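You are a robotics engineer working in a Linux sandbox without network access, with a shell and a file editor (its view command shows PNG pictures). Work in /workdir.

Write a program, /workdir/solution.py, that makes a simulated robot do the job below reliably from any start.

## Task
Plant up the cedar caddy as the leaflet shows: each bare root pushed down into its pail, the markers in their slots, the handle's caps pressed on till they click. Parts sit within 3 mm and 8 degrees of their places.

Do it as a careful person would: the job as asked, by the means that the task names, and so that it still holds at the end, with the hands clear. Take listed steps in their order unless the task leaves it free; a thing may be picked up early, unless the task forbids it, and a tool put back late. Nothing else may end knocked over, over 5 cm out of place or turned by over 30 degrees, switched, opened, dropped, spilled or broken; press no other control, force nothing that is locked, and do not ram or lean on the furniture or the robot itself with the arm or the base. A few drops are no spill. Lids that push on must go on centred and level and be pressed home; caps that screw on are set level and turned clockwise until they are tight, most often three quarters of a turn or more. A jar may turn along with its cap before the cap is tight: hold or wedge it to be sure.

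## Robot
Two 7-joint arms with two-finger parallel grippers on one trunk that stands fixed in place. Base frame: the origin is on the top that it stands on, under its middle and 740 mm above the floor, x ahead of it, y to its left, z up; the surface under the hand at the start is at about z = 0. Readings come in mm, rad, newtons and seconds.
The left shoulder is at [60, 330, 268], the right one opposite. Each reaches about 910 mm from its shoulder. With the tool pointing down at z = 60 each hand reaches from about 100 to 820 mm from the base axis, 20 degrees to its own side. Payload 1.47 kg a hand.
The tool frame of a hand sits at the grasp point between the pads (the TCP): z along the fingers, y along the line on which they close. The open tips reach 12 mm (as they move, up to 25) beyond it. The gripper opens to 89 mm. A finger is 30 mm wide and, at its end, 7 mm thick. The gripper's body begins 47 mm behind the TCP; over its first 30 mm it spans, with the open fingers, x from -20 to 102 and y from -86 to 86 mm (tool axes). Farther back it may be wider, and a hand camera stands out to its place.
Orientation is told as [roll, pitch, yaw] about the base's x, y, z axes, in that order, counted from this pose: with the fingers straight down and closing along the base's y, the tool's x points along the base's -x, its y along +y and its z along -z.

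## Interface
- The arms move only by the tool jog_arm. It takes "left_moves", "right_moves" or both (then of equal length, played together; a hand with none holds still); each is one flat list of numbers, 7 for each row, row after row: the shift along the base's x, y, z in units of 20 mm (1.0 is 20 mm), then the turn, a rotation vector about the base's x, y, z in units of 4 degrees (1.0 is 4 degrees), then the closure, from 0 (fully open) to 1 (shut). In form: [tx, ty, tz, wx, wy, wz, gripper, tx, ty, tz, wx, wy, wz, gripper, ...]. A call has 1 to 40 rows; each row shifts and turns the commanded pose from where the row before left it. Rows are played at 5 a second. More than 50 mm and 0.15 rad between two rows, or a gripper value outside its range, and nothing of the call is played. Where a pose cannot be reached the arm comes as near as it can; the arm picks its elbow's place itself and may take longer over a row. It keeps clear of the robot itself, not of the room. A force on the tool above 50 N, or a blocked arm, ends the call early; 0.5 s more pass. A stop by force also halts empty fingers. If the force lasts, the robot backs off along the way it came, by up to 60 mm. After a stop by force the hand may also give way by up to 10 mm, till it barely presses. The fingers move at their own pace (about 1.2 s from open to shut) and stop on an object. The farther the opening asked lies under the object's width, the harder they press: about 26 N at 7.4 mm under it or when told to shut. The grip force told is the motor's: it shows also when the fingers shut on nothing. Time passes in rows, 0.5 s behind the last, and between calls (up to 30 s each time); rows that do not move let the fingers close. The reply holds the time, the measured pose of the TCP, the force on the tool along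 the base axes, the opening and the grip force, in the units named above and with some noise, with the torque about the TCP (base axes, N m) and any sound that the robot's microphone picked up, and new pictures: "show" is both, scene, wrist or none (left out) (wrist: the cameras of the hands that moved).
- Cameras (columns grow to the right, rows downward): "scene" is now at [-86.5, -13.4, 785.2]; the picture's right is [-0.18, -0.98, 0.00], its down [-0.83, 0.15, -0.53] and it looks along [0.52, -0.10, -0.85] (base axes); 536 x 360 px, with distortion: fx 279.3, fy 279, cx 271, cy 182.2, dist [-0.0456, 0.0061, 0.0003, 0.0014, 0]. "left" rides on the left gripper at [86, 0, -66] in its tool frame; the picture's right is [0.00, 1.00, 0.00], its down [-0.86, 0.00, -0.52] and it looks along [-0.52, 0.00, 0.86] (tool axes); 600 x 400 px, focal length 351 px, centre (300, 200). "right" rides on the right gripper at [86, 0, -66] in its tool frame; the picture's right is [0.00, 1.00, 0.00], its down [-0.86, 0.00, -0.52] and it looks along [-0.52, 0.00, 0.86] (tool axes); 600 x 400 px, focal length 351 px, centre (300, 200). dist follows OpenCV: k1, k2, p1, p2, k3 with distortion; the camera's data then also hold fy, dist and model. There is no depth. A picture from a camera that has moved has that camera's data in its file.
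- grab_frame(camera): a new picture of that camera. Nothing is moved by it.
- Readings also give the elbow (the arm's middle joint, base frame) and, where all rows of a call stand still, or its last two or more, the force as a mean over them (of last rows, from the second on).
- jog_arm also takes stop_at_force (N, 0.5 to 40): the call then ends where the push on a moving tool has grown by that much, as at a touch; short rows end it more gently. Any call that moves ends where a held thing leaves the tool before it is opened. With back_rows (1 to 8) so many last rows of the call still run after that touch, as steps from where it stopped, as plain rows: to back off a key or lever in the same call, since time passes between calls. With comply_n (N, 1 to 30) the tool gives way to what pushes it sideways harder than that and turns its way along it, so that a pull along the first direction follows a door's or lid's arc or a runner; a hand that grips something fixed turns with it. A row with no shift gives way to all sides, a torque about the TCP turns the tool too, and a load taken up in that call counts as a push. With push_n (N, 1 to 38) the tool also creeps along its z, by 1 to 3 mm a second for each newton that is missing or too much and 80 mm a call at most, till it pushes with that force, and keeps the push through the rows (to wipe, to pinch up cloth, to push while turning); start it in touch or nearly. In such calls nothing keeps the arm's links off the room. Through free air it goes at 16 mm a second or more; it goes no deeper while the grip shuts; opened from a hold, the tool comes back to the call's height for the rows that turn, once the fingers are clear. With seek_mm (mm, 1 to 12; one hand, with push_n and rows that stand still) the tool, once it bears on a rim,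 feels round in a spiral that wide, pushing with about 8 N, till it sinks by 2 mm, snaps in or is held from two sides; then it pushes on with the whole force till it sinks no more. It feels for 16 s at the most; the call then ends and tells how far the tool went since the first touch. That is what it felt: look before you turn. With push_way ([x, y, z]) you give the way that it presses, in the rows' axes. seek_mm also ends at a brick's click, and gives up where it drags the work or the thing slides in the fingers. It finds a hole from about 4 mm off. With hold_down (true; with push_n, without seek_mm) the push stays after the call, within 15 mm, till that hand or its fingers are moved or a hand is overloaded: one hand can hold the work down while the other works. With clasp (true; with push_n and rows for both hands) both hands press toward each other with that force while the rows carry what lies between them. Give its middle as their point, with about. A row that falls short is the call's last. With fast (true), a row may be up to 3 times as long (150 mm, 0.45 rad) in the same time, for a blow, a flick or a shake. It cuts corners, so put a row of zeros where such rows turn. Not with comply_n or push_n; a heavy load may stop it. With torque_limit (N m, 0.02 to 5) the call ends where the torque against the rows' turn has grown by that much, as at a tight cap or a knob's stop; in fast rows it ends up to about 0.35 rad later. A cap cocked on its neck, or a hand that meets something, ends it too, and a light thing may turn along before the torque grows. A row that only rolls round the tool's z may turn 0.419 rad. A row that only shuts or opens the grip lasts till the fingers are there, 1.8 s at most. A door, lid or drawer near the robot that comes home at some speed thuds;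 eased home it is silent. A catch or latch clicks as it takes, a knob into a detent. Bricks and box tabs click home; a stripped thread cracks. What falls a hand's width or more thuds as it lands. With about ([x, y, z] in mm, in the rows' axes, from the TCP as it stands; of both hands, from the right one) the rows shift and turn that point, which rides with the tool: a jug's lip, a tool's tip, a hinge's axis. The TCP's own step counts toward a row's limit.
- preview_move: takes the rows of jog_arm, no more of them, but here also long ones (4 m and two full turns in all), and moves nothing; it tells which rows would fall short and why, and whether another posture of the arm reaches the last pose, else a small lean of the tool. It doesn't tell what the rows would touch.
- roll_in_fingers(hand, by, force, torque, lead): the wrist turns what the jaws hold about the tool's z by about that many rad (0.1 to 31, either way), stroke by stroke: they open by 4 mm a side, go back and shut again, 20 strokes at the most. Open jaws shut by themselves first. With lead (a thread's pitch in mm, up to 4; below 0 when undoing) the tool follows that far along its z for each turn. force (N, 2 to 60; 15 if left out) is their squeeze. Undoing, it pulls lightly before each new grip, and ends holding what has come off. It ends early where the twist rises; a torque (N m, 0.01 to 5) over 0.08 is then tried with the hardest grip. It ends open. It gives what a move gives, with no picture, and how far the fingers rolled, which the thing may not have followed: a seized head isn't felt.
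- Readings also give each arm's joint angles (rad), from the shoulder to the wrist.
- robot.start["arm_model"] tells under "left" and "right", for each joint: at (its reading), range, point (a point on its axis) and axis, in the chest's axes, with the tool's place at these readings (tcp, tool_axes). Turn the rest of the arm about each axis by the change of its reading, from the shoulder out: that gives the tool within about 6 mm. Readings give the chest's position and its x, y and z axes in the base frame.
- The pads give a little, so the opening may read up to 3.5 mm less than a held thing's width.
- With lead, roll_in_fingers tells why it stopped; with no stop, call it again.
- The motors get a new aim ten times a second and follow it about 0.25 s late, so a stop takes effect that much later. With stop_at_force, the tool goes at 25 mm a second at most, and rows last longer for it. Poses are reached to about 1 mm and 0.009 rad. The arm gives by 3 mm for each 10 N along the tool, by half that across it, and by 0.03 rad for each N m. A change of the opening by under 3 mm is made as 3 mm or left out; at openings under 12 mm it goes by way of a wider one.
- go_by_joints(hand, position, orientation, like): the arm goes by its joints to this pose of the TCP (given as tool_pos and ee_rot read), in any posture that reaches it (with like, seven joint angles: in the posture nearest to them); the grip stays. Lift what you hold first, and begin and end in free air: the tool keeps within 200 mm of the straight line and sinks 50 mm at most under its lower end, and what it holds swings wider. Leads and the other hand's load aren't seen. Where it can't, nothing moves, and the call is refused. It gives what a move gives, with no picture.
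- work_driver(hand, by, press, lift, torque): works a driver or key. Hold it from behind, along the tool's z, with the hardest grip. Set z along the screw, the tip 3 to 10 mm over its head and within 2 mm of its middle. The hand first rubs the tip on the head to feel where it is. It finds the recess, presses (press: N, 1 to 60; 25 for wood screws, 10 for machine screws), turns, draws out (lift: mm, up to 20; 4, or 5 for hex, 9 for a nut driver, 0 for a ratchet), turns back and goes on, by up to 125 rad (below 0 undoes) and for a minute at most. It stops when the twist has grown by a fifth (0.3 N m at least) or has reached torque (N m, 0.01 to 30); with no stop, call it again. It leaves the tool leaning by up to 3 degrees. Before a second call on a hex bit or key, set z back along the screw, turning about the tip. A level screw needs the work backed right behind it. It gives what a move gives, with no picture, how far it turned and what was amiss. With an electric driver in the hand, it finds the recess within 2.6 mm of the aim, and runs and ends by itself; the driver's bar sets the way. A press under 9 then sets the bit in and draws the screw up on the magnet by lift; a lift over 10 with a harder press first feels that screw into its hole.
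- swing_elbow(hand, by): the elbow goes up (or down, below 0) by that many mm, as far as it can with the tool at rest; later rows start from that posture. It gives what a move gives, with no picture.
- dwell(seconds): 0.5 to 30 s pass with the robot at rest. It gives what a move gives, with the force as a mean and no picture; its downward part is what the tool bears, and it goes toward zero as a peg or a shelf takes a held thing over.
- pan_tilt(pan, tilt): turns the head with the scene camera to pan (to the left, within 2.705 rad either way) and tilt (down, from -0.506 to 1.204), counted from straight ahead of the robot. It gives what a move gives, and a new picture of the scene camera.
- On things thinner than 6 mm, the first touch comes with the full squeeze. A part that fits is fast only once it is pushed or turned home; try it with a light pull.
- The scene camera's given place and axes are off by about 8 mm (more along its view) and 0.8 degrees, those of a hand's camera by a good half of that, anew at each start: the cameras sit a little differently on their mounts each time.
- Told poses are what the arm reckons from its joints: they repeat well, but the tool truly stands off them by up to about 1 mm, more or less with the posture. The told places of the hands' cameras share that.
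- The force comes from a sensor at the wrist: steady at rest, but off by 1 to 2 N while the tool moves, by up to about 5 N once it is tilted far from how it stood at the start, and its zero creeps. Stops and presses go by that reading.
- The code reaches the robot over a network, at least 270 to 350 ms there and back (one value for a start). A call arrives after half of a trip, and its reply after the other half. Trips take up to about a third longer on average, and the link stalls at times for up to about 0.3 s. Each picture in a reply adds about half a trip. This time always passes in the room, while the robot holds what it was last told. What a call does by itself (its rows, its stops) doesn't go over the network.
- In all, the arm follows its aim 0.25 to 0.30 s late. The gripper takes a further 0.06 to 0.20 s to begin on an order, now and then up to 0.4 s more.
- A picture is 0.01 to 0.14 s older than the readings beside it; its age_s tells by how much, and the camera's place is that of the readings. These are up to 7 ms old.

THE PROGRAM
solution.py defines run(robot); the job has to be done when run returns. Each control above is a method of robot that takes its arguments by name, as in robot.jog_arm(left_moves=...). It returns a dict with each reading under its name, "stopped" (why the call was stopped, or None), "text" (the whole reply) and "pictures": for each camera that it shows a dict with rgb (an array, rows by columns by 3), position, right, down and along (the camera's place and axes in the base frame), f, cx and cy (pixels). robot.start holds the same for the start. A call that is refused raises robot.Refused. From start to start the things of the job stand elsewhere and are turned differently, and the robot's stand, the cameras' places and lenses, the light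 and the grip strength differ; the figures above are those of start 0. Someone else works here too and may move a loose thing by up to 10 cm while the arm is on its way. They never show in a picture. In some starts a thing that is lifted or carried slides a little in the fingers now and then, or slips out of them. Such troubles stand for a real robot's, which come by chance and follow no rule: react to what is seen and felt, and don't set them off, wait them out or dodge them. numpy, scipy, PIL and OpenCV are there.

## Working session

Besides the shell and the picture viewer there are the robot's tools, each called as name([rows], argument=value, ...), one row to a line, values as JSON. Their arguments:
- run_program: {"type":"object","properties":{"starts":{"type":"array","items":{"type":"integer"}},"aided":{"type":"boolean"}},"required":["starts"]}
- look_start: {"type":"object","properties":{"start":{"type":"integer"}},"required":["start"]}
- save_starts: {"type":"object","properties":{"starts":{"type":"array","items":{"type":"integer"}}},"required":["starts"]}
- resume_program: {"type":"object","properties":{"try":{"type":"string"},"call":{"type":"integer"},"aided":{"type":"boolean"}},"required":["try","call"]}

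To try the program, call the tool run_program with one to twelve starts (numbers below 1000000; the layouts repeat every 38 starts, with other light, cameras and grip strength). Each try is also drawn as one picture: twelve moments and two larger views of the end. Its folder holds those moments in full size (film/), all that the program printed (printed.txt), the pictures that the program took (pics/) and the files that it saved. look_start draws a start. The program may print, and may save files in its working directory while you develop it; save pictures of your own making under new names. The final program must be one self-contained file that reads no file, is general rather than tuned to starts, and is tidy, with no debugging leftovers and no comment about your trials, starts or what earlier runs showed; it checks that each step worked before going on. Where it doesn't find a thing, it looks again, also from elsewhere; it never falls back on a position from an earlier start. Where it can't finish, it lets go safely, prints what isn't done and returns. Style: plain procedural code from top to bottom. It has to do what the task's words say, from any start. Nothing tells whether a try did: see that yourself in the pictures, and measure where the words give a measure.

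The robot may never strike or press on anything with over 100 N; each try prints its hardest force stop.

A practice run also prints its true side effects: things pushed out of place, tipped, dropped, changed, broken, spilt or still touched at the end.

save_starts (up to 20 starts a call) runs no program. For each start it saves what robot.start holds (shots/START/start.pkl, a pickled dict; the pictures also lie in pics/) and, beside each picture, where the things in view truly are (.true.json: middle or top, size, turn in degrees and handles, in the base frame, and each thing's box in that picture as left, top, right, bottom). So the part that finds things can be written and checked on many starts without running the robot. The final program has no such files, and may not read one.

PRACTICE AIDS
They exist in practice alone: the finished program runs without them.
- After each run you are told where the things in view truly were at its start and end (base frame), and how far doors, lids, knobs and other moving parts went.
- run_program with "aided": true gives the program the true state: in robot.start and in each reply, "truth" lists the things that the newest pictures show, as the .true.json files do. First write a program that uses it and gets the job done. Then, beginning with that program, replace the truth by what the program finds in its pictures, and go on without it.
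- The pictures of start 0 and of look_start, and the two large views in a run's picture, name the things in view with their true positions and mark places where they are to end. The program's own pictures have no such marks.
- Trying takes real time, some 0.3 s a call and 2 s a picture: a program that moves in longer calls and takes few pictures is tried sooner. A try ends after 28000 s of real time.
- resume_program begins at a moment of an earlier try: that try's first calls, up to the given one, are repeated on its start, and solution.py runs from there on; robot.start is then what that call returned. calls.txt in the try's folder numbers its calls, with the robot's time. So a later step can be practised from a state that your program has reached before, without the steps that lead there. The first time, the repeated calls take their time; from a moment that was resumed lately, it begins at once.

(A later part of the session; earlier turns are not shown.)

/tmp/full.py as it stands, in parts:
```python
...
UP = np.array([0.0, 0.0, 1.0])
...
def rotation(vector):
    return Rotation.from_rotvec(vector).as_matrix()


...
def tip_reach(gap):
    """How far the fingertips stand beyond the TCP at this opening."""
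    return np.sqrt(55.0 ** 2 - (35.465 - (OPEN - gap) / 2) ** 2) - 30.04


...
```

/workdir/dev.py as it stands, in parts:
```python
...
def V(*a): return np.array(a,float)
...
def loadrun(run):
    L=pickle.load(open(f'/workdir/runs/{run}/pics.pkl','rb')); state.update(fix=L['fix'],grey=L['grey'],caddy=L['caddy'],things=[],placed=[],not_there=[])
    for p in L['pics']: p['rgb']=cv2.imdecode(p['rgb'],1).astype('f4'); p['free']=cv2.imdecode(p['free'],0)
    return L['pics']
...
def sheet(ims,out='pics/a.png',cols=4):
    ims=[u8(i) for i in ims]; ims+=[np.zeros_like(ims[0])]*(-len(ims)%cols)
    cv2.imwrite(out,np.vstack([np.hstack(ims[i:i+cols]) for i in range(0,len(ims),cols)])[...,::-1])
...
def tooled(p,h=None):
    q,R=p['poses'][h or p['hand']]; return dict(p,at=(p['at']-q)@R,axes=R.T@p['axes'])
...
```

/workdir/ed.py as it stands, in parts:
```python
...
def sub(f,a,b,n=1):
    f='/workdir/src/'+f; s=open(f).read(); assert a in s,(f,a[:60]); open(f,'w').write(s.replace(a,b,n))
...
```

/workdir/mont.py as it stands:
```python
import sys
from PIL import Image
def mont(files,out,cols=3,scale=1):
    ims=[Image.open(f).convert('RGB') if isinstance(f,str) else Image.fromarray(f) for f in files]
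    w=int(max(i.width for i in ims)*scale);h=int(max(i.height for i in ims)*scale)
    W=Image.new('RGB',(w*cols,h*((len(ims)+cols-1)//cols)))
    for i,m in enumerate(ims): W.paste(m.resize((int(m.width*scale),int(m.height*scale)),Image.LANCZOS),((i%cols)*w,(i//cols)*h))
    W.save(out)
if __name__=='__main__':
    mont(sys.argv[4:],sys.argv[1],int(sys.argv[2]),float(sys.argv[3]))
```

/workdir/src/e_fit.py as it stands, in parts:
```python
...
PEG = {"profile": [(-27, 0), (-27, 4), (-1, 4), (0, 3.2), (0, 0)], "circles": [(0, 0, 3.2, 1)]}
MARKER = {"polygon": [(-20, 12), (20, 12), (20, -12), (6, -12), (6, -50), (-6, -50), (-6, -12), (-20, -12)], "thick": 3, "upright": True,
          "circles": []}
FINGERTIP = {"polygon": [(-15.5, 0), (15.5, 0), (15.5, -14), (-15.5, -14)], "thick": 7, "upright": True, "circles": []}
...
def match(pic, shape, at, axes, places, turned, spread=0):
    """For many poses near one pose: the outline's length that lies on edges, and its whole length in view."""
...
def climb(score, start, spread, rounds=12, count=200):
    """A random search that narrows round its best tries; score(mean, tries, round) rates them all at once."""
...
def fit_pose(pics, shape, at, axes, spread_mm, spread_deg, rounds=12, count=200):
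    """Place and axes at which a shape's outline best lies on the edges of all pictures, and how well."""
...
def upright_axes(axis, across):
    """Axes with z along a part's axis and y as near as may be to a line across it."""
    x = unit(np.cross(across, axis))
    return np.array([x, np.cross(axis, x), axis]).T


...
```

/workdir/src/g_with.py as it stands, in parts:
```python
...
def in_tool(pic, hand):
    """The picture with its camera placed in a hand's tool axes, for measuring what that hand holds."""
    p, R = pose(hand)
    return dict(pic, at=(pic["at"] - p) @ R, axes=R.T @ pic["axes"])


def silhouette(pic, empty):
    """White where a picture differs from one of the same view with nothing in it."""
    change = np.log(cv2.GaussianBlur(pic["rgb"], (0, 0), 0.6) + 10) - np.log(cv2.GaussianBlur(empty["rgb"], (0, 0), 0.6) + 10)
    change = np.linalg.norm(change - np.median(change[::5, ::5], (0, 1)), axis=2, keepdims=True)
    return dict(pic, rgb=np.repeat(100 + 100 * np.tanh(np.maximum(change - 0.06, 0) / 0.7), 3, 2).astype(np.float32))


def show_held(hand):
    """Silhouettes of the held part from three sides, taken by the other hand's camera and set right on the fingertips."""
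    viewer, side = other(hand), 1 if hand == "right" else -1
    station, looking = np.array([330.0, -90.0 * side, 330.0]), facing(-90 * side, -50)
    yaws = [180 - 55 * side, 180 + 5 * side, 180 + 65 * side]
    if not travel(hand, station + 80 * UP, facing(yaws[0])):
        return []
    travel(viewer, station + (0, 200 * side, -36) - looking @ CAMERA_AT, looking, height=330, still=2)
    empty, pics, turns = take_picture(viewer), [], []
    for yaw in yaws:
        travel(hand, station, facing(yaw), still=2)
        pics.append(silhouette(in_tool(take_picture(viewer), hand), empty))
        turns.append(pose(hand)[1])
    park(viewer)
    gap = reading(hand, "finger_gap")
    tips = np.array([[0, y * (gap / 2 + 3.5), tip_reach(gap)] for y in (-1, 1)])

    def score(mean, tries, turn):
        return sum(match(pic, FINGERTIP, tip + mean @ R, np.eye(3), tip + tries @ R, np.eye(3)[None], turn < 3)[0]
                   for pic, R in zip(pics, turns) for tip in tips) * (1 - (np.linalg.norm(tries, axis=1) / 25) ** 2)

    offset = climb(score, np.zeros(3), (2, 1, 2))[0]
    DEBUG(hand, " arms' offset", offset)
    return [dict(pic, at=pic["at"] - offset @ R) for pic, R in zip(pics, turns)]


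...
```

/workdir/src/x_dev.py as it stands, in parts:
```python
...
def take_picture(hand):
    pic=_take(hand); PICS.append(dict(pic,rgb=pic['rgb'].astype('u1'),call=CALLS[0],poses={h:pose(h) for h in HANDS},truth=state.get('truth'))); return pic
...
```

```bash
cd /workdir && for s in 0 2 24; do echo == $s; sed -n '/checkpoint m1/,$p' runs/024_start$s/debug.txt | cut -c1-230 | head -48; done
```

```text
== 0
#48 checkpoint m1
#54 t137 l  marker fit [109.6 134.9 60. ] [0.02 0.  1. ] 0.74 [ 0.2 -1.1] | F [ 0.1 0.2 -0.3] gap 88.7 0.1  
#55 t137 l marker yellow [474.9 44.2 60. ] [0.02 0.  1. ] 0.74 (26.95 6.03 0 3 20) | F [ 0.1 0.2 -0.3] gap 88.7 0.1  
#58 t144 l there 0.82 [0.3 2.5 0.2] | F [ 0.3 -0.1 -0.2] gap 20.1 0.1  
#71 t178 l  arms' offset [ 0.4 -0.2 -7.6] | F [-0.2 -0.2 -0.5] gap 2.8 23.1  
#71 t178 l held [ 0.1 0.4 12.6] [ 0.01 0.  -1. ] was [ 0.  0. 19.4] [ 0. 0. -1.] (0.60 0.60 0.60 0.59 0.45) 0.60 | F [-0.2 -0.2 -0.5] gap 2.8 23.1  
#80 t190 l  side views 45 -40 40 | F [ 0.1 0.4 -0.5] gap 2.8 23.1  
#80 t190 l slot [ 0.12 -0.67 0.68] 15.33 | F [ 0.1 0.4 -0.5] gap 2.8 23.1  
#83 t196 l  touch 7.81 | F [-0.2 -0.1 0.5] gap 2.8 22.8  stopped in row 4 (left hand): the force on the too
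#90 t208 l marker in 7.61 [-0. -0.4 7.6] | F [-0.7 1.2 12. ] gap 2.8 23.2  
#101 t237 l  arms' offset [ 0.2 0.4 -7.4] | F [ 0.  0.1 -0.5] gap 2.8 22.9  
#101 t237 l held [ 0.2 0.4 12.7] [ 0.02 0.01 -1. ] was [ 0.1 0.4 12.6] [ 0.01 0.  -1. ] (0.61 0.61 0.60 0.59 0.60) 0.61 | F [ 0.  0.1 -0.5] gap 2.8 22.9  
#110 t248 l  side views 45 -40 40 | F [ 0.2 0.1 -0.1] gap 2.8 23.4  
#110 t248 l slot [ 0.34 0.32 -0.1 ] 15.41 | F [ 0.2 0.1 -0.1] gap 2.8 23.4  
#117 t262 l  touch 33.69 | F [ 0.2 -0.1 0.4] gap 2.8 22.8  stopped in row 1 (left hand): the force on the too
#118 t268 l  sought 7.59 | F [0.2 0. 0.7] gap 2.8 22.7  stopped in row 4 (left hand): it sank and bears ag
#118 t268 l marker in 7.59 [-1.9 -1.3 7.6] | F [0.2 0. 0.7] gap 2.8 22.7  stopped in row 4 (left hand): it sank and bears ag
#129 t296 l  arms' offset [ 0.2 -0.1 -7.4] | F [ 0.1 0. -0.6] gap 2.8 22.9  
#129 t296 l held [ 0.2 0.4 12.6] [ 0.02 0.01 -1. ] was [ 0.2 0.4 12.7] [ 0.02 0.01 -1. ] (0.59 0.59 0.59 0.54 0.59) 0.59 | F [ 0.1 0. -0.6] gap 2.8 22.9  
#138 t308 l  side views 45 -40 40 | F [-0.2 -0.1 -0.2] gap 2.8 23.2  
#138 t308 l slot [-0.  0.15 0.16] 15.20 | F [-0.2 -0.1 -0.2] gap 2.8 23.2  
#145 t321 l  touch 33.77 | F [0. 0.3 0.3] gap 2.8 23.2  stopped in row 1 (left hand): the force on the too
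#146 t327 l  sought 7.67 | F [0.1 0.2 0.6] gap 2.8 22.4  stopped in row 4 (left hand): it sank and bears ag
#146 t327 l marker in 7.67 [-1.7 -1.3 7.7] | F [0.1 0.2 0.6] gap 2.8 22.4  stopped in row 4 (left hand): it sank and bears ag
GIVEUP the yellow marker does not go into its slot
== 2
#48 checkpoint m1
#54 t134 l  marker fit [109.3 134.9 59.7] [ 0.03 -0.  1. ] 0.71 [ 0.2 -0.97] | F [0. 0.1 0.3] gap 88.8 0.0  
#55 t134 l marker yellow [473.1 44.8 59.7] [ 0.03 -0.  1. ] 0.71 (26.95 6.04 0 3 20) | F [0. 0.1 0.3] gap 88.8 0.0  
#58 t141 l there 0.81 [ 0.9 1.7 -1.1] | F [ 0.1 -0.2 0.3] gap 20.0 0.0  
#71 t175 l  arms' offset [ 3.6 1.2 -6.8] | F [-0.1 -0.2 0.2] gap 2.9 24.9  
#71 t175 l held [-5.2 -1.5 12.5] [-0.01 0.02 -1. ] was [ 0.  0. 19.4] [ 0. 0. -1.] (0.50 0.50 0.51 0.49 0.46) 0.51 | F [-0.1 -0.2 0.2] gap 2.9 24.9  
#80 t186 l  side views 45 -40 40 | F [ 0.1 -0.2 0.2] gap 2.9 24.5  
#80 t186 l slot [ 0.34 0.07 -0.01] 15.04 | F [ 0.1 -0.2 0.2] gap 2.9 24.5  
#87 t200 l  touch 26.51 | F [ 0. -0.1 0.2] gap 3.2 24.7  stopped in row 2 (left hand): the force on the too
#88 t215 l  sought 25.21 | F [1.2 3.8 7.6] gap 3.2 25.1  
#88 t215 l marker in 25.21 [ 8.1 -4.5 25.2] | F [1.2 3.8 7.6] gap 3.2 25.1  
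#99 t243 l  arms' offset [-0.8 1.3 -0.2] | F [-0.2 -0.2 0.3] gap 3.2 24.9  
#99 t243 l held [ 0.8 0.1 12.5] [ 0.28 -0.  -0.96] was [-5.2 -1.5 12.5] [-0.01 0.02 -1. ] (0.56 0.44 0.56 0.22 0.56) 0.56 | F [-0.2 -0.2 0.3] gap 3.2 24.9  
#108 t254 l  side views 45 -40 40 | F [ 0. -0.2 0.3] gap 3.2 24.9  
#108 t254 l slot [-0.11 0.26 -0.38] 11.28 | F [ 0. -0.2 0.3] gap 3.2 24.9  
#110 t259 l  touch 0.96 | F [ 0.2 -0.3 1. ] gap 3.2 24.8  stopped in row 5 (left hand): the force on the too
#118 t272 l marker in 0.96 [ 0.22 -0.45 0.96] | F [-0.4 1. 14.1] gap 3.2 24.9  
#124 t283 l slotted [ 0.12 -0.3 -0.33] [-0.02 -0.01 1. ] 0.77 ((yellow marker (324.00 -56.00 48.00) 0)) | F [-0.1 -0.3 0.2] gap 14.0 0.0  
#130 t293 l  marker fit [109.6 205.  60.7] [ 0.05 -0.  1. ] 0.72 [-0.41 0.32] | F [-0.1 -0.2 0.5] gap 14.0 0.0  
#131 t293 l marker blue [473.4 114.8 60.7] [ 0.05 -0.  1. ] 0.72 (32.42 6.32 0 3 20) | F [-0.1 -0.2 0.5] gap 14.0 0.0  
#134 t300 l there 0.86 [ 0.5 -1.2 1.8] | F [-0.2 -0.3 0.4] gap 20.0 0.0  
#147 t334 l  arms' offset [ 3.9 1.4 -7.2] | F [-0.1 0.  0.2] gap 2.9 24.5  
#147 t334 l held [-5.1 -1.9 12.4] [-0.01 0.02 -1. ] was [ 0.  0. 19.4] [ 0. 0. -1.] (0.50 0.50 0.51 0.50 0.48) 0.49 | F [-0.1 0.  0.2] gap 2.9 24.5  
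#156 t346 l  side views 45 -40 40 | F [-0.2 -0.1 0.1] gap 2.9 25.1  
#156 t346 l slot [ 0.02 -0.25 0.14] 3.99 | F [-0.2 -0.1 0.1] gap 2.9 25.1  
#163 t359 l  touch 27.60 | F [ 0. -0.1 0.1] gap 3.2 24.7  stopped in row 2 (left hand): the force on the too
#164 t370 l  sought 17.10 | F [0.6 0.1 1.4] gap 3.2 24.7  stopped in row 4 (left hand): it sank and bears ag
#164 t370 l marker in 17.10 [ 0. -4.5 17.1] | F [0.6 0.1 1.4] gap 3.2 24.7  stopped in row 4 (left hand): it sank and bears ag
#175 t398 l  arms' offset [-0.9 1.8 0.3] | F [-0.2 -0.1 0.2] gap 2.9 25.1  
#175 t398 l held [ 0.7 -0.1 15.6] [ 0.25 -0.  -0.97] was [-5.1 -1.9 12.4] [-0.01 0.02 -1. ] (0.63 0.48 0.63 0.24 0.63) 0.63 | F [-0.2 -0.1 0.2] gap 2.9 25.1  
#184 t410 l  side views 45 -40 40 | F [ 0. -0.2 0.2] gap 2.9 24.3  
#184 t410 l slot [-0.32 -0.08 0.1 ] 14.73 | F [ 0. -0.2 0.2] gap 2.9 24.3  
#188 t418 l  touch 1.36 | F [ 0.3 -0.3 1. ] gap 2.9 24.8  stopped in row 6 (left hand): the force on the too
#197 t433 l marker in 1.26 [ 0.3 -0.8 1.3] | F [ 0.1 2.2 12.8] gap 2.9 25.1  
#203 t444 l slotted [-0.07 -0.6 -0.92] [-0.02 0.01 1. ] 0.74 ((blue marker (324.00 -193.00 48.00) 0)) | F [-0.1 0.  0.4] gap 14.0 0.1  
#209 t454 l  marker fit [109.7 275.  60.7] [ 0.04 -0.  1. ] 0.73 [-0.19 -0.31] | F [-0.1 0.  0.4] gap 14.0 0.1  
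#210 t454 l marker green [473.5 184.9 60.7] [ 0.04 -0.  1. ] 0.73 (32.64 6.43 0 3 20) | F [-0.1 0.  0.4] gap 14.0 0.1  
#213 t461 l there 0.76 [0.3 1. 0.1] | F [-0.1 -0.2 0.5] gap 20.0 0.0  
#226 t496 l  arms' offset [-0.9 0.2 -7.3] | F [-0.3 -0.1 0.3] gap 2.9 25.0  
#226 t496 l held [ 0.5 0.1 12.4] [-0.01 -0.  -1. ] was [ 0.  0. 19.4] [ 0. 0. -1.] (0.64 0.64 0.64 0.64 0.64) 0.64 | F [-0.3 -0.1 0.3] gap 2.9 25.0  
#235 t507 l  side views 45 -40 40 | F [-0.2 -0.2 0.4] gap 2.9 25.4  
#235 t507 l slot [-0.66 -0.52 0.73] 8.20 | F [-0.2 -0.2 0.4] gap 2.9 25.4  
#237 t511 l  touch 8.36 | F [0.3 0.2 1.3] gap 2.9 25.3  stopped in row 4 (left hand): the force on the too
#245 t524 l marker in 8.36 [ 0.3 -0.4 8.4] | F [-0.3 1.8 14.7] gap 2.9 25.1  
#256 t552 l  arms' offset [-0.7 -0.3 -5. ] | F [-0.2 -0.1 0.4] gap 2.9 24.9  
#256 t552 l held [ 0.5 0. 14.8] [-0.01 0.  -1. ] was [ 0.5 0.1 12.4] [-0.01 -0.  -1. ] (0.63 0.63 0.63 0.57 0.56) 0.63 | F [-0.2 -0.1 0.4] gap 2.9 24.9  
#265 t563 l  side views 45 -40 40 | F [-0.2 -0.1 0.5] gap 2.9 24.7  
#265 t563 l slot [-0.64 0.04 0.25] 9.98 | F [-0.2 -0.1 0.5] gap 2.9 24.7  
== 24
#48 checkpoint m1
#54 t137 l  marker fit [110. 134.8 60.4] [0.03 0.01 1. ] 0.73 [ 0.2 -1. ] | F [-0.2 0.1 0.1] gap 88.7 0.1  
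#55 t137 l marker yellow [475.  44.9 60.4] [0.03 0.01 1. ] 0.73 (27.99 6.07 0 3 20) | F [-0.2 0.1 0.1] gap 88.7 0.1  
#58 t144 l there 0.78 [ 0.33 0.35 -0.02] | F [0. 0.1 0.1] gap 19.6 0.1  
#71 t179 l  arms' offset [ 3.9 0.6 -6. ] | F [-0.3 0.1 0. ] gap 2.9 25.2  
#71 t179 l held [-5.5 -1.4 12.4] [ 0.01 0.  -1. ] was [ 0.  0. 19.4] [ 0. 0. -1.] (0.51 0.51 0.52 0.34 0.51) 0.52 | F [-0.3 0.1 0. ] gap 2.9 25.2  
#80 t191 l  side views 45 -40 40 | F [-0.3 0.  0. ] gap 2.9 25.1  
#80 t191 l slot [ 0.23 -0.15 0.17] 15.32 | F [-0.3 0.  0. ] gap 2.9 25.1  
#87 t204 l  touch 25.89 | F [-0.2 0.5 0.6] gap 3.2 25.4  stopped in row 2 (left hand): the force on the too
#88 t222 l  sought 25.49 | F [0.6 1.9 6.9] gap 3.2 25.5  
#88 t222 l marker in 25.49 [-0.2 1.3 25.5] | F [0.6 1.9 6.9] gap 3.2 25.5  
#99 t251 l  arms' offset [-0.5 0.2 -6.9] | F [-0.4 0.3 0. ] gap 3.2 25.3  
#99 t251 l held [0.2 0. 6.3] [ 0.41 -0.  -0.91] was [-5.5 -1.4 12.4] [ 0.01 0.  -1. ] (0.53 0.33 0.57 0.25 0.57) 0.57 | F [-0.4 0.3 0. ] gap 3.2 25.3  
#108 t262 l  side views 45 -40 40 | F [-0.2 0.1 0. ] gap 3.2 25.2  
#108 t262 l slot False 4.29 | F [-0.2 0.1 0. ] gap 3.2 25.2  
#115 t277 l  touch 8.36 | F [-0.3 0.7 0.8] gap 3.2 24.8  stopped in row 4 (left hand): the force on the too
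#123 t290 l marker in 8.36 [0.5 1.6 8.4] | F [-0.7 3.6 14.1] gap 3.2 25.4  
#134 t319 l  arms' offset [-0.09 0.4  0.95] | F [-0.4 0.2 0. ] gap 2.9 25.3  
#134 t319 l held [-0.1 0.1 17.1] [ 0.39 -0.01 -0.92] was [0.2 0. 6.3] [ 0.41 -0.  -0.91] (0.58 0.58 0.59 0.53 0.47) 0.58 | F [-0.4 0.2 0. ] gap 2.9 25.3  
#143 t330 l  side views 45 -40 40 | F [-0.2 0.3 0. ] gap 2.9 24.9  
#143 t330 l slot [ 0.  0.1 -0.09] 14.60 | F [-0.2 0.3 0. ] gap 2.9 24.9  
#146 t336 l  touch 27.15 | F [-0.3 0.3 0.6] gap 2.9 25.2  stopped in row 2 (left hand): the force on the too
#147 t342 l  sought 1.05 | F [-0.1 0.4 0.7] gap 2.9 24.9  stopped in row 4 (left hand): it sank and bears ag
#147 t342 l marker in 1.05 [-1.8 -0.4 1.1] | F [-0.1 0.4 0.7] gap 2.9 24.9  stopped in row 4 (left hand): it sank and bears ag
#153 t353 l slotted [ 0.2  0.06 -0.09] [-0.01 -0.02 1. ] 0.81 ((yellow marker (325.00 -56.00 48.00) 0)) | F [-1.2 0.4 0.9] gap 14.0 0.0  
#159 t363 l  marker fit [109.8 204.9 60.3] [0.05 0.01 1. ] 0.74 [-0.43 0.34] | F [-0.4 0.3 0.2] gap 14.0 0.0  
#160 t363 l marker blue [474.7 115.  60.3] [0.05 0.01 1. ] 0.74 (15.23 6.32 0 3 20) | F [-0.4 0.3 0.2] gap 14.0 0.0  
#163 t370 l there 0.84 [ 0.6 -0.8 4. ] | F [-0.3 0.2 0.2] gap 20.0 0.2  
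#176 t405 l  arms' offset [-0.1 0.3 -5.9] | F [-0.5 0.4 -0.1] gap 2.9 24.8  
#176 t405 l held [-0.6 0.2 12.6] [ 0. 0. -1.] was [ 0.  0. 19.4] [ 0. 0. -1.] (0.64 0.64 0.64 0.64 0.55) 0.64 | F [-0.5 0.4 -0.1] gap 2.9 24.8  
#185 t418 l  side views 45 -40 40 | F [-0.4 0.3 0.3] gap 2.9 24.8  
#185 t418 l slot [-0.14 -0.41 0.44] 7.26 | F [-0.4 0.3 0.3] gap 2.9 24.8  
#187 t422 l  touch 7.95 | F [-0.6 1.  1. ] gap 2.9 24.3  stopped in row 4 (left hand): the force on the too
#196 t437 l marker in 7.85 [ 0.2 -0.5 7.8] | F [-0.9 4.1 13.9] gap 2.9 24.9  
#207 t465 l  arms' offset [-0.1 1.6 -2.6] | F [-0.3 0.4 0.2] gap 2.9 25.3  
#207 t465 l held [-1.1 -0.1 20.3] [-0.01 -0.  -1. ] was [-0.6 0.2 12.6] [ 0. 0. -1.] (0.66 0.66 0.66 0.34 0.32) 0.66 | F [-0.3 0.4 0.2] gap 2.9 25.3  
#216 t478 l  side views 45 -40 40 | F [-0.5 0.3 0.1] gap 2.9 24.8  
#216 t478 l slot [-0.29 0.23 -0.02] 11.02 | F [-0.5 0.3 0.1] gap 2.9 24.8  
#219 t484 l  touch 10.52 | F [-0.7 0.4 1. ] gap 2.9 24.9  stopped in row 5 (left hand): the force on the too
#228 t499 l marker in 10.52 [-0.6 -0.6 10.5] | F [-0.1 3.2 13.4] gap 2.9 24.9  
#239 t528 l  arms' offset [ 0.  0.1 -1.9] | F [-0.3 0.3 0.1] gap 2.9 24.8  
#239 t528 l held [-0.8 0.1 27.1] [-0.01 0.  -1. ] was [-1.1 -0.1 20.3] [-0.01 -0.  -1. ] (0.66 0.66 0.66 0.48 0.60) 0.66 | F [-0.3 0.3 0.1] gap 2.9 24.8  
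#248 t540 l  side views 45 -40 40 | F [-0.4 0.2 0. ] gap 2.9 25.3  
#248 t540 l slot [-0.35 0.28 -0.1 ] 11.32 | F [-0.4 0.2 0. ] gap 2.9 25.3  
#251 t546 l  touch 3.58 | F [-0.7 0.5 0.8] gap 2.9 25.0  stopped in row 6 (left hand): the force on the too
#260 t561 l marker in 3.58 [-0.2 -0.6 3.6] | F [ 0.1 2.5 13.1] gap 2.9 25.2  
#266 t573 l slotted [-0.08 0.21 -0.6 ] [-0.01 0.  1. ] 0.79 ((blue marker (324.00 -192.00 48.00) 0)) | F [-1.  0.4 0.9] gap 14.0 0.2  
#272 t583 l  marker fit [110.2 275.  60.1] [ 0.04 -0.01 1. ] 0.77 [-0.2 -0.3] | F [-0.4 0.5 0.3] gap 14.0 0.0  
```

```bash
cd /workdir && cat > t_x.py <<'E'
from dev import *
P=loadrun('024_start2')
Q=[p for p in P if 60<p['call']<=71]
print([(p['call'],p['hand']) for p in Q])
ims=[]
for p in Q[1:]:
    ims.append(p['rgb'][60:340,160:440])
for p in Q[1:]:
    ims.append(silhouette(p,Q[0])['rgb'][60:340,160:440])
sheet([cv2.resize(i,None,fx=1.5,fy=1.5) for i in ims],cols=3)
E
python t_x.py; grep -h "arms' offset" runs/02[1-4]*/debug.txt | cut -c1-60 | grep -v " l  arms" | head -30
```

```text
[(64, 'right'), (66, 'right'), (68, 'right'), (70, 'right')]
#173 t371 r  arms' offset [-0.7  0.66 0.7 ] | F [-0.1 -0.4 0
#194 t437 r  arms' offset [ 0.03 -0.66 -0.95] | F [ 0. -0.3 
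#281 t593 r  arms' offset [-0.08 -0.63 -0.9 ] | F [ 0.1 -0.5
#363 t742 r  arms' offset [-0.2 -1.4 -0.8] | F [ 0. -0.6 -0.
#443 t889 r  arms' offset [-0.13 -0.49 -0.75] | F [ 0.1 -0.6
```

View /workdir/pics/a.png

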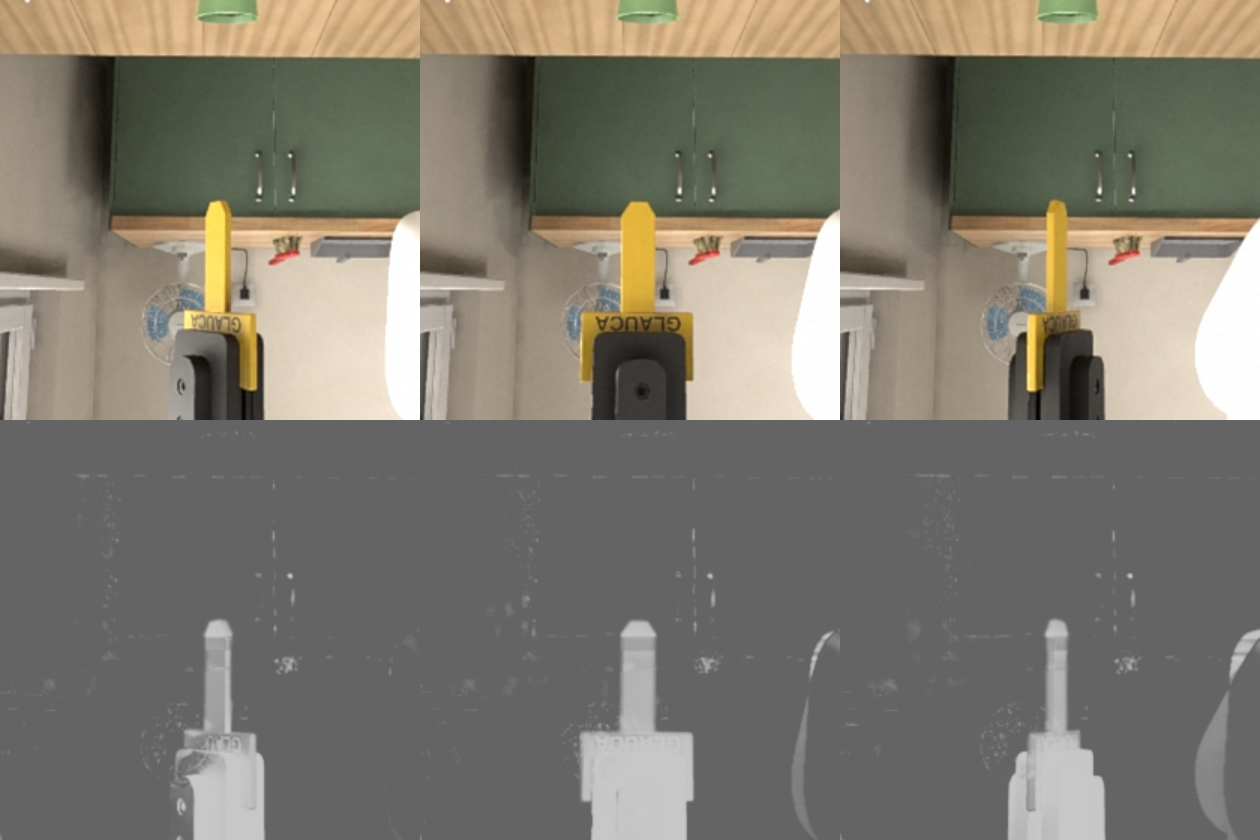

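```bash
cd /workdir && cat > t_x.py <<'E'
from dev import *
import re
MARKER['polygon']=[(-20, 12), (20, 12), (20, -12), (6, -12), (6, -45), (3, -50), (-3, -50), (-6, -45), (-6, -12), (-20, -12)]
for run in ('024_start0','024_start2','024_start24','024_start8'):
    P=loadrun(run)
    for m in list(re.finditer(r"#(\d+) t\d+ (\w)  arms' offset (\[.*?\]).*gap ([\d.]+)",open(f'runs/{run}/debug.txt').read()))[:6]:
        n=int(m[1]); hand={'l':'left','r':'right'}[m[2]]; gap=float(m[4])
        Q=[p for p in P if p['call']<=n][-4:]
        raw=[tooled(p,hand) for p in Q[1:]]; sil=[silhouette(p,Q[0]) for p in raw]; turns=[p['poses'][hand][1] for p in raw]
        tips = np.array([[0, y * (gap / 2 + 3.5), tip_reach(gap)] for y in (-1, 1)])
        out=[]
        for pics,T in ((raw,turns),(raw+sil,turns*2)):
            def score(mean, tries, turn):
                return sum(match(pic, FINGERTIP, tip + mean @ R, np.eye(3), tip + tries @ R, np.eye(3)[None], turn < 3)[0]
                       for pic, R in zip(pics, T) for tip in tips) * (1 - (np.linalg.norm(tries, axis=1) / 14) ** 2)
            o,v=climb(score, np.zeros(3), (1.5, 1, 1.5)); out+=[o,round(v/len(pics))]
        s=''
        if gap<5:
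            pics=[dict(pic, at=pic["at"] - out[0] @ R) for pic, R in zip(sil, turns)]
            fits=[fit_pose(pics, MARKER, V(0,0,19.4), upright_axes(rotation([0,np.radians(pv),0])@-UP, (0, 1, 0)), 2.5, np.array([5, 5, 0]), 10, 150) for pv in (0,12,-12,26,-26)]
            f=max(fits,key=lambda f:f[2]); s=f'{f[0]} {f[1][:,2]} {f[2]:.2f}'
        print(run[4:],n,m[3],*out,s)
E
python t_x.py
```

```text
start0 71 [ 0.4 -0.2 -7.6] [ 0.34  0.83 -1.17] 201 [ 0.33  0.77 -1.18] 146 [ 0.26  0.38 19.08] [ 0.01  0.01 -1.  ] 0.58
start0 101 [ 0.2 0.4 -7.4] [ 0.31  0.58 -1.1 ] 202 [ 0.27  0.38 -1.14] 149 [ 0.06  0.38 19.04] [ 0.02  0.01 -1.  ] 0.59
start0 129 [ 0.2 -0.1 -7.4] [ 0.3   0.84 -1.31] 209 [ 0.29  0.73 -1.39] 151 [ 0.09  0.34 18.76] [ 0.02  0.01 -1.  ] 0.58
start2 71 [ 3.6 1.2 -6.8] [-1.35  0.7   0.71] 213 [-1.38  0.41  0.55] 147 [ 0.35 -0.14 19.94] [-0. -0. -1.] 0.63
start2 99 [-0.8 1.3 -0.2] [-0.88  0.67  0.11] 215 [-0.79  0.82 -0.06] 156 [ 0.92  0.08 13.09] [ 0.28  0.   -0.96] 0.56
start2 147 [ 3.9 1.4 -7.2] [-1.02  0.75  0.48] 226 [-1.03  0.63  0.4 ] 151 [ 0.36 -0.15 20.47] [-0.01 -0.   -1.  ] 0.64
start2 175 [-0.9 1.8 0.3] [-0.76  0.92  0.52] 216 [-0.81  0.94  0.41] 154 [ 0.55 -0.06 15.91] [ 0.25 -0.   -0.97] 0.63
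start2 226 [-0.9 0.2 -7.3] [-0.92  0.6   0.61] 236 [-0.91  0.45  0.51] 171 [ 0.6   0.06 20.3 ] [-0.01 -0.   -1.  ] 0.63
start2 256 [-0.7 -0.3 -5. ] [-0.87  0.57  0.46] 235 [-0.85  0.29  0.38] 171 [ 0.67 -0.06 20.2 ] [-0.01 -0.   -1.  ] 0.62
start24 71 [ 3.9 0.6 -6. ] [-0.21  0.8   0.92] 202 [-0.22  0.63  0.89] 151 [-0.89 -0.07 19.38] [ 0.01 -0.   -1.  ] 0.59
start24 99 [-0.5 0.2 -6.9] [-0.35  0.44  0.89] 208 [-0.36  0.34  0.83] 155 [-0.12  0.06 14.21] [ 0.41  0.   -0.91] 0.56
start24 134 [-0.09 0.4  0.95] [0.04 0.26 1.18] 208 [0.01 0.27 1.12] 161 [-0.3   0.11 17.47] [ 0.39 -0.   -0.92] 0.57
start24 176 [-0.1 0.3 -5.9] [-0.06  0.28  1.09] 205 [-0.05  0.17  1.02] 153 [-0.65  0.22 19.62] [-0.    0.01 -1.  ] 0.63
start24 207 [-0.1 1.6 -2.6] [0.11 0.48 1.26] 210 [0.04 0.24 1.23] 160 [-1.29 -0.05 24.34] [-0.01 -0.   -1.  ] 0.65
start24 239 [ 0.  0.1 -1.9] [0.02 0.32 1.05] 214 [0.02 0.14 1.01] 168 [-0.77  0.05 30.08] [-0.01 -0.   -1.  ] 0.64
start8 194 [ 0.03 -0.66 -0.95] [ 0.19 -0.83 -0.81] 232 [ 0.1  -0.59 -0.92] 223 
start8 281 [-0.08 -0.63 -0.9 ] [-0.11 -0.94 -0.67] 223 [-0.08 -0.56 -0.83] 216 
start8 363 [-0.2 -1.4 -0.8] [-0.03 -1.06 -0.69] 227 [-0.13 -1.03 -0.74] 219 
start8 443 [-0.13 -0.49 -0.75] [-0.13 -1.08 -0.53] 229 [-0.11 -0.8  -0.66] 218 
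```

```bash
cd /workdir && for s in 8; do echo == $s; sed -n '/checkpoint pails/,$p' runs/024_start$s/debug.txt | cut -c1-200 | head -80; done
```

```text
== 8
#164 checkpoint pails
#171 t386 r  lying? ([ 420.9 -412.5  52.9] [-0.13 0.94 0.32] 1.06) 1.20 | F [ 0. -0.4 -0.4] gap 88.9 0.1  
#172 t386 r rosette pale [ 421.7 -413.7  52.8] [0. 0. 1.] 1.00 (7.80 8.93 0 30.67 48.67) | F [ 0. -0.4 -0.4] gap 88.9 0.1  
#175 t393 r there 0.90 | F [-0.1 -0.4 0.1] gap 48.6 0.1  
#182 t408 r gripped | F [-0.2 -0.4 0.1] gap 29.7 3.9  
#194 t437 r  arms' offset [ 0.03 -0.66 -0.95] | F [ 0. -0.3 -0.5] gap 29.7 4.1  
#194 t437 r held [-1.7 1.9 14.5] [-0.01 0.02 -1. ] was [ 0.  0. 15.6] [ 0. 0. -1.] (0.73 0.73 0.73 0.42 0.65) 0.73 | F [ 0. -0.3 -0.5] gap 29.7 4.1  
#204 t448 r  side views 80 10 60 | F [ 0. -0.5 -0.5] gap 29.7 3.9  
#205 t448 r hole [-0.42 -0.19 0.55] slid [0.5 0.34] room 8.89 yaw [ 1.  -0.9 -99.9] | F [ 0. -0.5 -0.5] gap 29.7 3.9  
#215 t467 r  poke [ 0.01 -0.17 0.15] [ 0.3 -0.5 3.4] 0.00 | F [ 0. -0.2 -0.4] gap 33.6 16.6  
#223 t481 r  in 7 [-0.1 0. -7. ] -0.20  | F [-0.1 -0.3 -0.4] gap 33.6 17.2  
#239 t509 r pressed -2.01 0.60 16.62 snap | F [-0.2 -0.3 0.1] gap 0.0 22.9 snap 
#244 t517 r planted [-0.9 0.6 4.4] ((bare-root pale rosette (375.00 -90.00 62.00) 0)) | F [ 0.3 -0.7 -0.6] gap 0.0 22.6  
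#250 t528 r  lying? ([ 466.1 -568.4  25.1] [-0.3 -0.87 0.4 ] 1.52) 86.24 | F [ 0.3 -0.5 -0.3] gap 0.0 22.6  
#251 t528 r rosette blue [ 486.3 -457.9  45.5] [0. 0. 1.] 1.00 (9.19 10.60 0 34.50 52.50) | F [ 0.3 -0.5 -0.3] gap 0.0 22.6  
#254 t535 r there 0.92 | F [-0.2 -0.5 0. ] gap 52.8 0.0  
#256 STOP stopped in row 4 (right hand): the held thing left the tool; the commanded pose is now the
#258 STOP stopped in row 4 (right hand): the held thing left the tool; the commanded pose is now the
#260 STOP stopped in row 4 (right hand): the held thing left the tool; the commanded pose is now the
#261 STOP stopped in row 3 (right hand): the held thing left the tool; the commanded pose is now the
#262 STOP stopped in row 4 (right hand): the held thing left the tool; the commanded pose is now the
#263 STOP stopped in row 4 (right hand): the held thing left the tool; the commanded pose is now the
#265 STOP stopped in row 4 (right hand): the held thing left the tool; the commanded pose is now the
#267 t560 r gripped | F [-0.1 -0.4 0.1] gap 30.4 3.0  
#281 t593 r  arms' offset [-0.08 -0.63 -0.9 ] | F [ 0.1 -0.5 -0.3] gap 28.3 5.5  
#281 t593 r held [-2.6 -0.7 16.6] [-0.01 0.  -1. ] was [ 0.  0. 15.3] [ 0. 0. -1.] (0.71 0.67 0.70 0.40 0.52) 0.71 | F [ 0.1 -0.5 -0.3] gap 28.3 5.5  
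#291 t605 r  side views 45 -40 40 | F [ 0.1 -0.6 -0.6] gap 28.3 5.5  
#292 t605 r hole [-0. -0.5 2.4] slid [-0.25 0.99] room 11.29 yaw [ -0.1  -0.9 -150.1] | F [ 0.1 -0.6 -0.6] gap 28.3 5.5  
#304 t628 r  poke [ 0.01 0.16 -0.37] [0.7 0.3 2.4] -0.30 | F [ 0.2 -0.5 -0.3] gap 33.9 28.2  
#313 t644 r  in 9 [ 0.4 0.4 -9.4] 0.00 snap | F [-0.1 -0.5 -0.2] gap 33.9 27.6  
#328 t670 r pressed -1.11 0.30 19.50 snapsnap | F [ 0. -0.3 0.2] gap 0.0 20.0 snap 
#333 t678 r planted [ 0.21 0.56 -0.03] ((bare-root blue rosette (377.00 -156.00 62.00) 0)) | F [ 0.3 -0.5 -0.2] gap 0.0 20.0  
#340 t688 r rosette pink [ 319.5 -580.7  44.8] [0. 0. 1.] 1.00 (15.24 6.98 0 35.69 53.69) | F [ 0.3 -0.6 -0.3] gap 0.0 20.1  
#343 t696 r there 0.92 | F [ 0.1 -0.4 0. ] gap 53.2 0.1  
#347 STOP stopped in row 4 (right hand): the held thing left the tool; the commanded pose is now the
#349 STOP stopped in row 4 (right hand): the held thing left the tool; the commanded pose is now the
#351 t712 r gripped | F [ 0.3 -0.6 1.3] gap 33.2 4.4  
#363 t742 r  arms' offset [-0.2 -1.4 -0.8] | F [ 0. -0.6 -0.2] gap 33.2 4.3  
#363 t742 r held [ 1. -0.9 14.4] [-0.01 -0.02 -1. ] was [ 0.  0. 15.2] [ 0. 0. -1.] (0.73 0.73 0.73 0.57 0.57) 0.73 | F [ 0. -0.6 -0.2] gap 33.2 4.3  
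#373 t755 r  side views 45 -40 40 | F [ 0.1 -0.6 -0.2] gap 33.2 4.7  
#374 t755 r hole [0.66 0.4 0.18] slid [ 0.7 -1.3] room 9.19 yaw [ -1.  -0.3 -109.8] | F [ 0.1 -0.6 -0.2] gap 33.2 4.7  
#384 t773 r  poke [-0.06 -0.08 0. ] [ 0.1 -0.1 2.5] 0.00 | F [-0.1 -0.6 -0.1] gap 38.5 15.4  
#392 t787 r  in 7 [ 0.2 -0. -7.1] 0.00 snapsnap | F [ 0. -0.6 -0.1] gap 38.5 15.7  
#409 t816 r pressed -1.71 2.20 13.72 snapsnapsnap | F [ 0.5 -0.1 2. ] gap 0.0 21.9 snap 
#414 t825 r planted [ 1.8 0.3 -1.1] ((bare-root pink rosette (376.00 -290.00 62.00) 0)) | F [ 0.1 -0.7 -0.3] gap 0.0 22.6  
#420 t835 r  lying? ([ 465.9 -568.7  22.9] [-0.31 -0.89 0.32] 1.46) 87.58 | F [ 0.2 -0.4 -0.4] gap 0.0 22.6  
#421 t835 r rosette red [ 465.9 -568.7  22.9] [-0.31 -0.89 0.32] 1.46 (5.66 20.41 52 30.93 48.93) | F [ 0.2 -0.4 -0.4] gap 0.0 22.6  
#424 t843 r there 0.98 | F [ 0.1 -0.7 -0.4] gap 49.3 0.0  
#428 STOP stopped in row 4 (right hand): the held thing left the tool; the commanded pose is now the
#429 STOP stopped in row 4 (right hand): the held thing left the tool; the commanded pose is now the
#431 t858 r gripped | F [-0.2 -0.7 0.2] gap 32.9 4.8  
#443 t889 r  arms' offset [-0.13 -0.49 -0.75] | F [ 0.1 -0.6 -0.4] gap 32.9 4.4  
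#443 t889 r held [ 4.2 2.3 16.8] [-0.75 0.1 -0.66] was [ 2.  0. 17.6] [-0.79 0.  -0.62] (0.57 0.56 0.57 0.35 0.37) 0.57 | F [ 0.1 -0.6 -0.4] gap 32.9 4.4  
#453 t902 r  side views 45 -40 40 | F [0.4 0.2 0. ] gap 32.9 4.0  
#454 t902 r hole [ 0.92 -0.34 0.61] slid [7.6 3.9] room 3.15 yaw [  9.  -48.7 -164.1] | F [0.4 0.2 0. ] gap 32.9 4.0  
#461 STOP stopped in row 4 (right hand): the held thing left the tool; the commanded pose is now the
#461 t917 r  poke [ 0.09 -0.02 0.03] [0.2 0.3 8.6] -0.30 | F [0.4 0.2 0.1] gap 29.7 0.0  stopped in row 4 (right hand): the held thing left
#471 t934 r  poke [-0.28 0.15 -0.03] [2.1 0.7 3. ] 0.30 | F [0.6 0.2 0.4] gap 32.9 0.1  
#475 t940 r  in 1 [ 2.4 0.8 -1.3] -0.20 snapsnapsnap | F [0.4 0.1 0.2] gap 32.9 0.0  
#493 t973 r pressed -3.91 0.10 19.50 snapsnapsnap | F [-0.1 -0.8 0.1] gap 0.0 22.4  
#498 t980 r planted False ((bare-root red rosette (286.00 -276.00 22.00) 60)) | F [ 0.3 -0.6 -0.4] gap 0.0 21.9  
#504 t991 r not there rosette [ 465.9 -568.7  22.9] | F [-0.1 -0.5 -0.4] gap 0.0 22.3  
#528 t1042 r  lying? ([ 276. -268.3  28.4] [-0.82 0.32 0.48] 1.54) 156.46 | F [ 0. -0.5 -0.1] gap 0.0 22.0  
#528 t1042 r rosette red [ 276. -268.3  28.4] [-0.82 0.32 0.48] 1.54 None | F [ 0. -0.5 -0.1] gap 0.0 22.0  
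#535 t1061 r  lying? ([ 274.4 -270.3  28.1] [-0.88 0.24 0.42] 1.31) 155.98 | F [ 0.3 -0.8 -0.3] gap 0.0 21.8  
#535 t1061 l rosette red [ 274.4 -270.3  28.1] [-0.88 0.24 0.42] 1.31 None | F [-0.6 1.5 -0.2] gap 67.9 0.0  
GIVEUP there is no room to take the red rosette
```

```bash
cd /workdir && python - <<'E'
from ed import *
sub('e_fit.py','''MARKER = {"polygon": [(-20, 12), (20, 12), (20, -12), (6, -12), (6, -50), (-6, -50), (-6, -12), (-20, -12)], "thick": 3, "upright": True,
          "circles": []}''','''MARKER = {"polygon": [(-20, 12), (20, 12), (20, -12), (6, -12), (6, -45), (3, -50), (-3, -50), (-6, -45), (-6, -12), (-20, -12)],
          "thick": 3, "upright": True, "circles": []}''')
sub('g_with.py','pics.append(silhouette(in_tool(take_picture(viewer), hand), empty))','pics.append(in_tool(take_picture(viewer), hand))')
sub('g_with.py','np.linalg.norm(tries, axis=1) / 25','np.linalg.norm(tries, axis=1) / 14')
sub('g_with.py','(2, 1, 2))[0]','(1.5, 1, 1.5))[0]')
sub('g_with.py','return [dict(pic, at=pic["at"] - offset @ R) for pic, R in zip(pics, turns)]','return [dict(silhouette(pic, empty), at=pic["at"] - offset @ R) for pic, R in zip(pics, turns)]')
sub('g_with.py','return dict(pic, rgb=np.repeat(100 + 100 * np.tanh(np.maximum(change - 0.06, 0) / 0.7), 3, 2).astype(np.float32))',
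 'white = np.repeat(100 + 100 * np.tanh(np.maximum(change - 0.06, 0) / 0.7), 3, 2).astype(np.float32)\n    return {name: white if name == "rgb" else pic[name] for name in empty if name != "edges"}')
E
cat ed.py; ls runs/024_start8 runs/024_start8/film | head -40; sed -n '252,305p' runs/024_start8/calls.txt | cut -c1-160; grep -rl "plant1" runs/024_start8 shots/8 | head
```

```text
import re
def sub(f,a,b,n=1):
    f='/workdir/src/'+f; s=open(f).read(); assert a in s,(f,a[:60]); open(f,'w').write(s.replace(a,b,n))
def put(f,name,new=''):
    f='/workdir/src/'+f; s=open(f).read(); m=re.search(r'^def '+name+r'\(.*?(?=^(?:def |[A-Z_]+ = |# ---)|\Z)',s,re.S|re.M); assert m,name
    tail=s[m.end():]; open(f,'w').write(s[:m.start()]+(new.strip('\n')+('\n\n\n' if tail else '\n') if new else '')+tail)
runs/024_start8:
calls.txt
cp_first_half.pkl
cp_pails.pkl
debug.txt
film
film.png
pics
pics.pkl
printed.txt
solution.py

runs/024_start8/film:
00_0s.png
01_45s.png
02_76s.png
03_137s.png
04_196s.png
05_250s.png
06_349s.png
07_437s.png
08_598s.png
09_825s.png
10_920s.png
11_1061s.png
252 532.8 s jog_arm
253 534.6 s jog_arm
254 535.0 s grab_frame
255 538.1 s jog_arm
256 540.3 s jog_arm
257 542.0 s jog_arm
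258 544.0 s jog_arm
259 545.7 s jog_arm
260 547.9 s jog_arm
261 549.1 s jog_arm
262 550.6 s jog_arm
263 552.2 s jog_arm
264 553.9 s jog_arm
265 556.0 s jog_arm
266 557.8 s jog_arm
267 559.5 s jog_arm
268 561.9 s jog_arm
269 563.6 s jog_arm
270 565.7 s jog_arm
271 567.4 s jog_arm
272 571.5 s jog_arm
273 576.8 s jog_arm
274 577.2 s grab_frame
275 579.4 s jog_arm
276 579.8 s grab_frame
277 583.2 s jog_arm
278 583.5 s grab_frame
279 587.0 s jog_arm
280 587.4 s grab_frame
281 592.7 s jog_arm
282 593.4 s grab_frame
283 594.0 s preview_move
284 596.5 s jog_arm
285 598.2 s jog_arm
286 598.6 s grab_frame
287 600.9 s jog_arm
288 601.4 s grab_frame
289 603.3 s jog_arm
290 603.7 s grab_frame
291 605.1 s jog_arm
292 605.5 s grab_frame
293 608.4 s jog_arm
294 610.5 s jog_arm
295 612.6 s jog_arm
296 614.1 s jog_arm
297 615.9 s jog_arm
298 617.6 s jog_arm
299 619.4 s jog_arm
300 621.2 s jog_arm
301 622.9 s jog_arm
302 624.7 s jog_arm
303 626.4 s jog_arm
304 628.2 s jog_arm
305 629.9 s jog_arm
```

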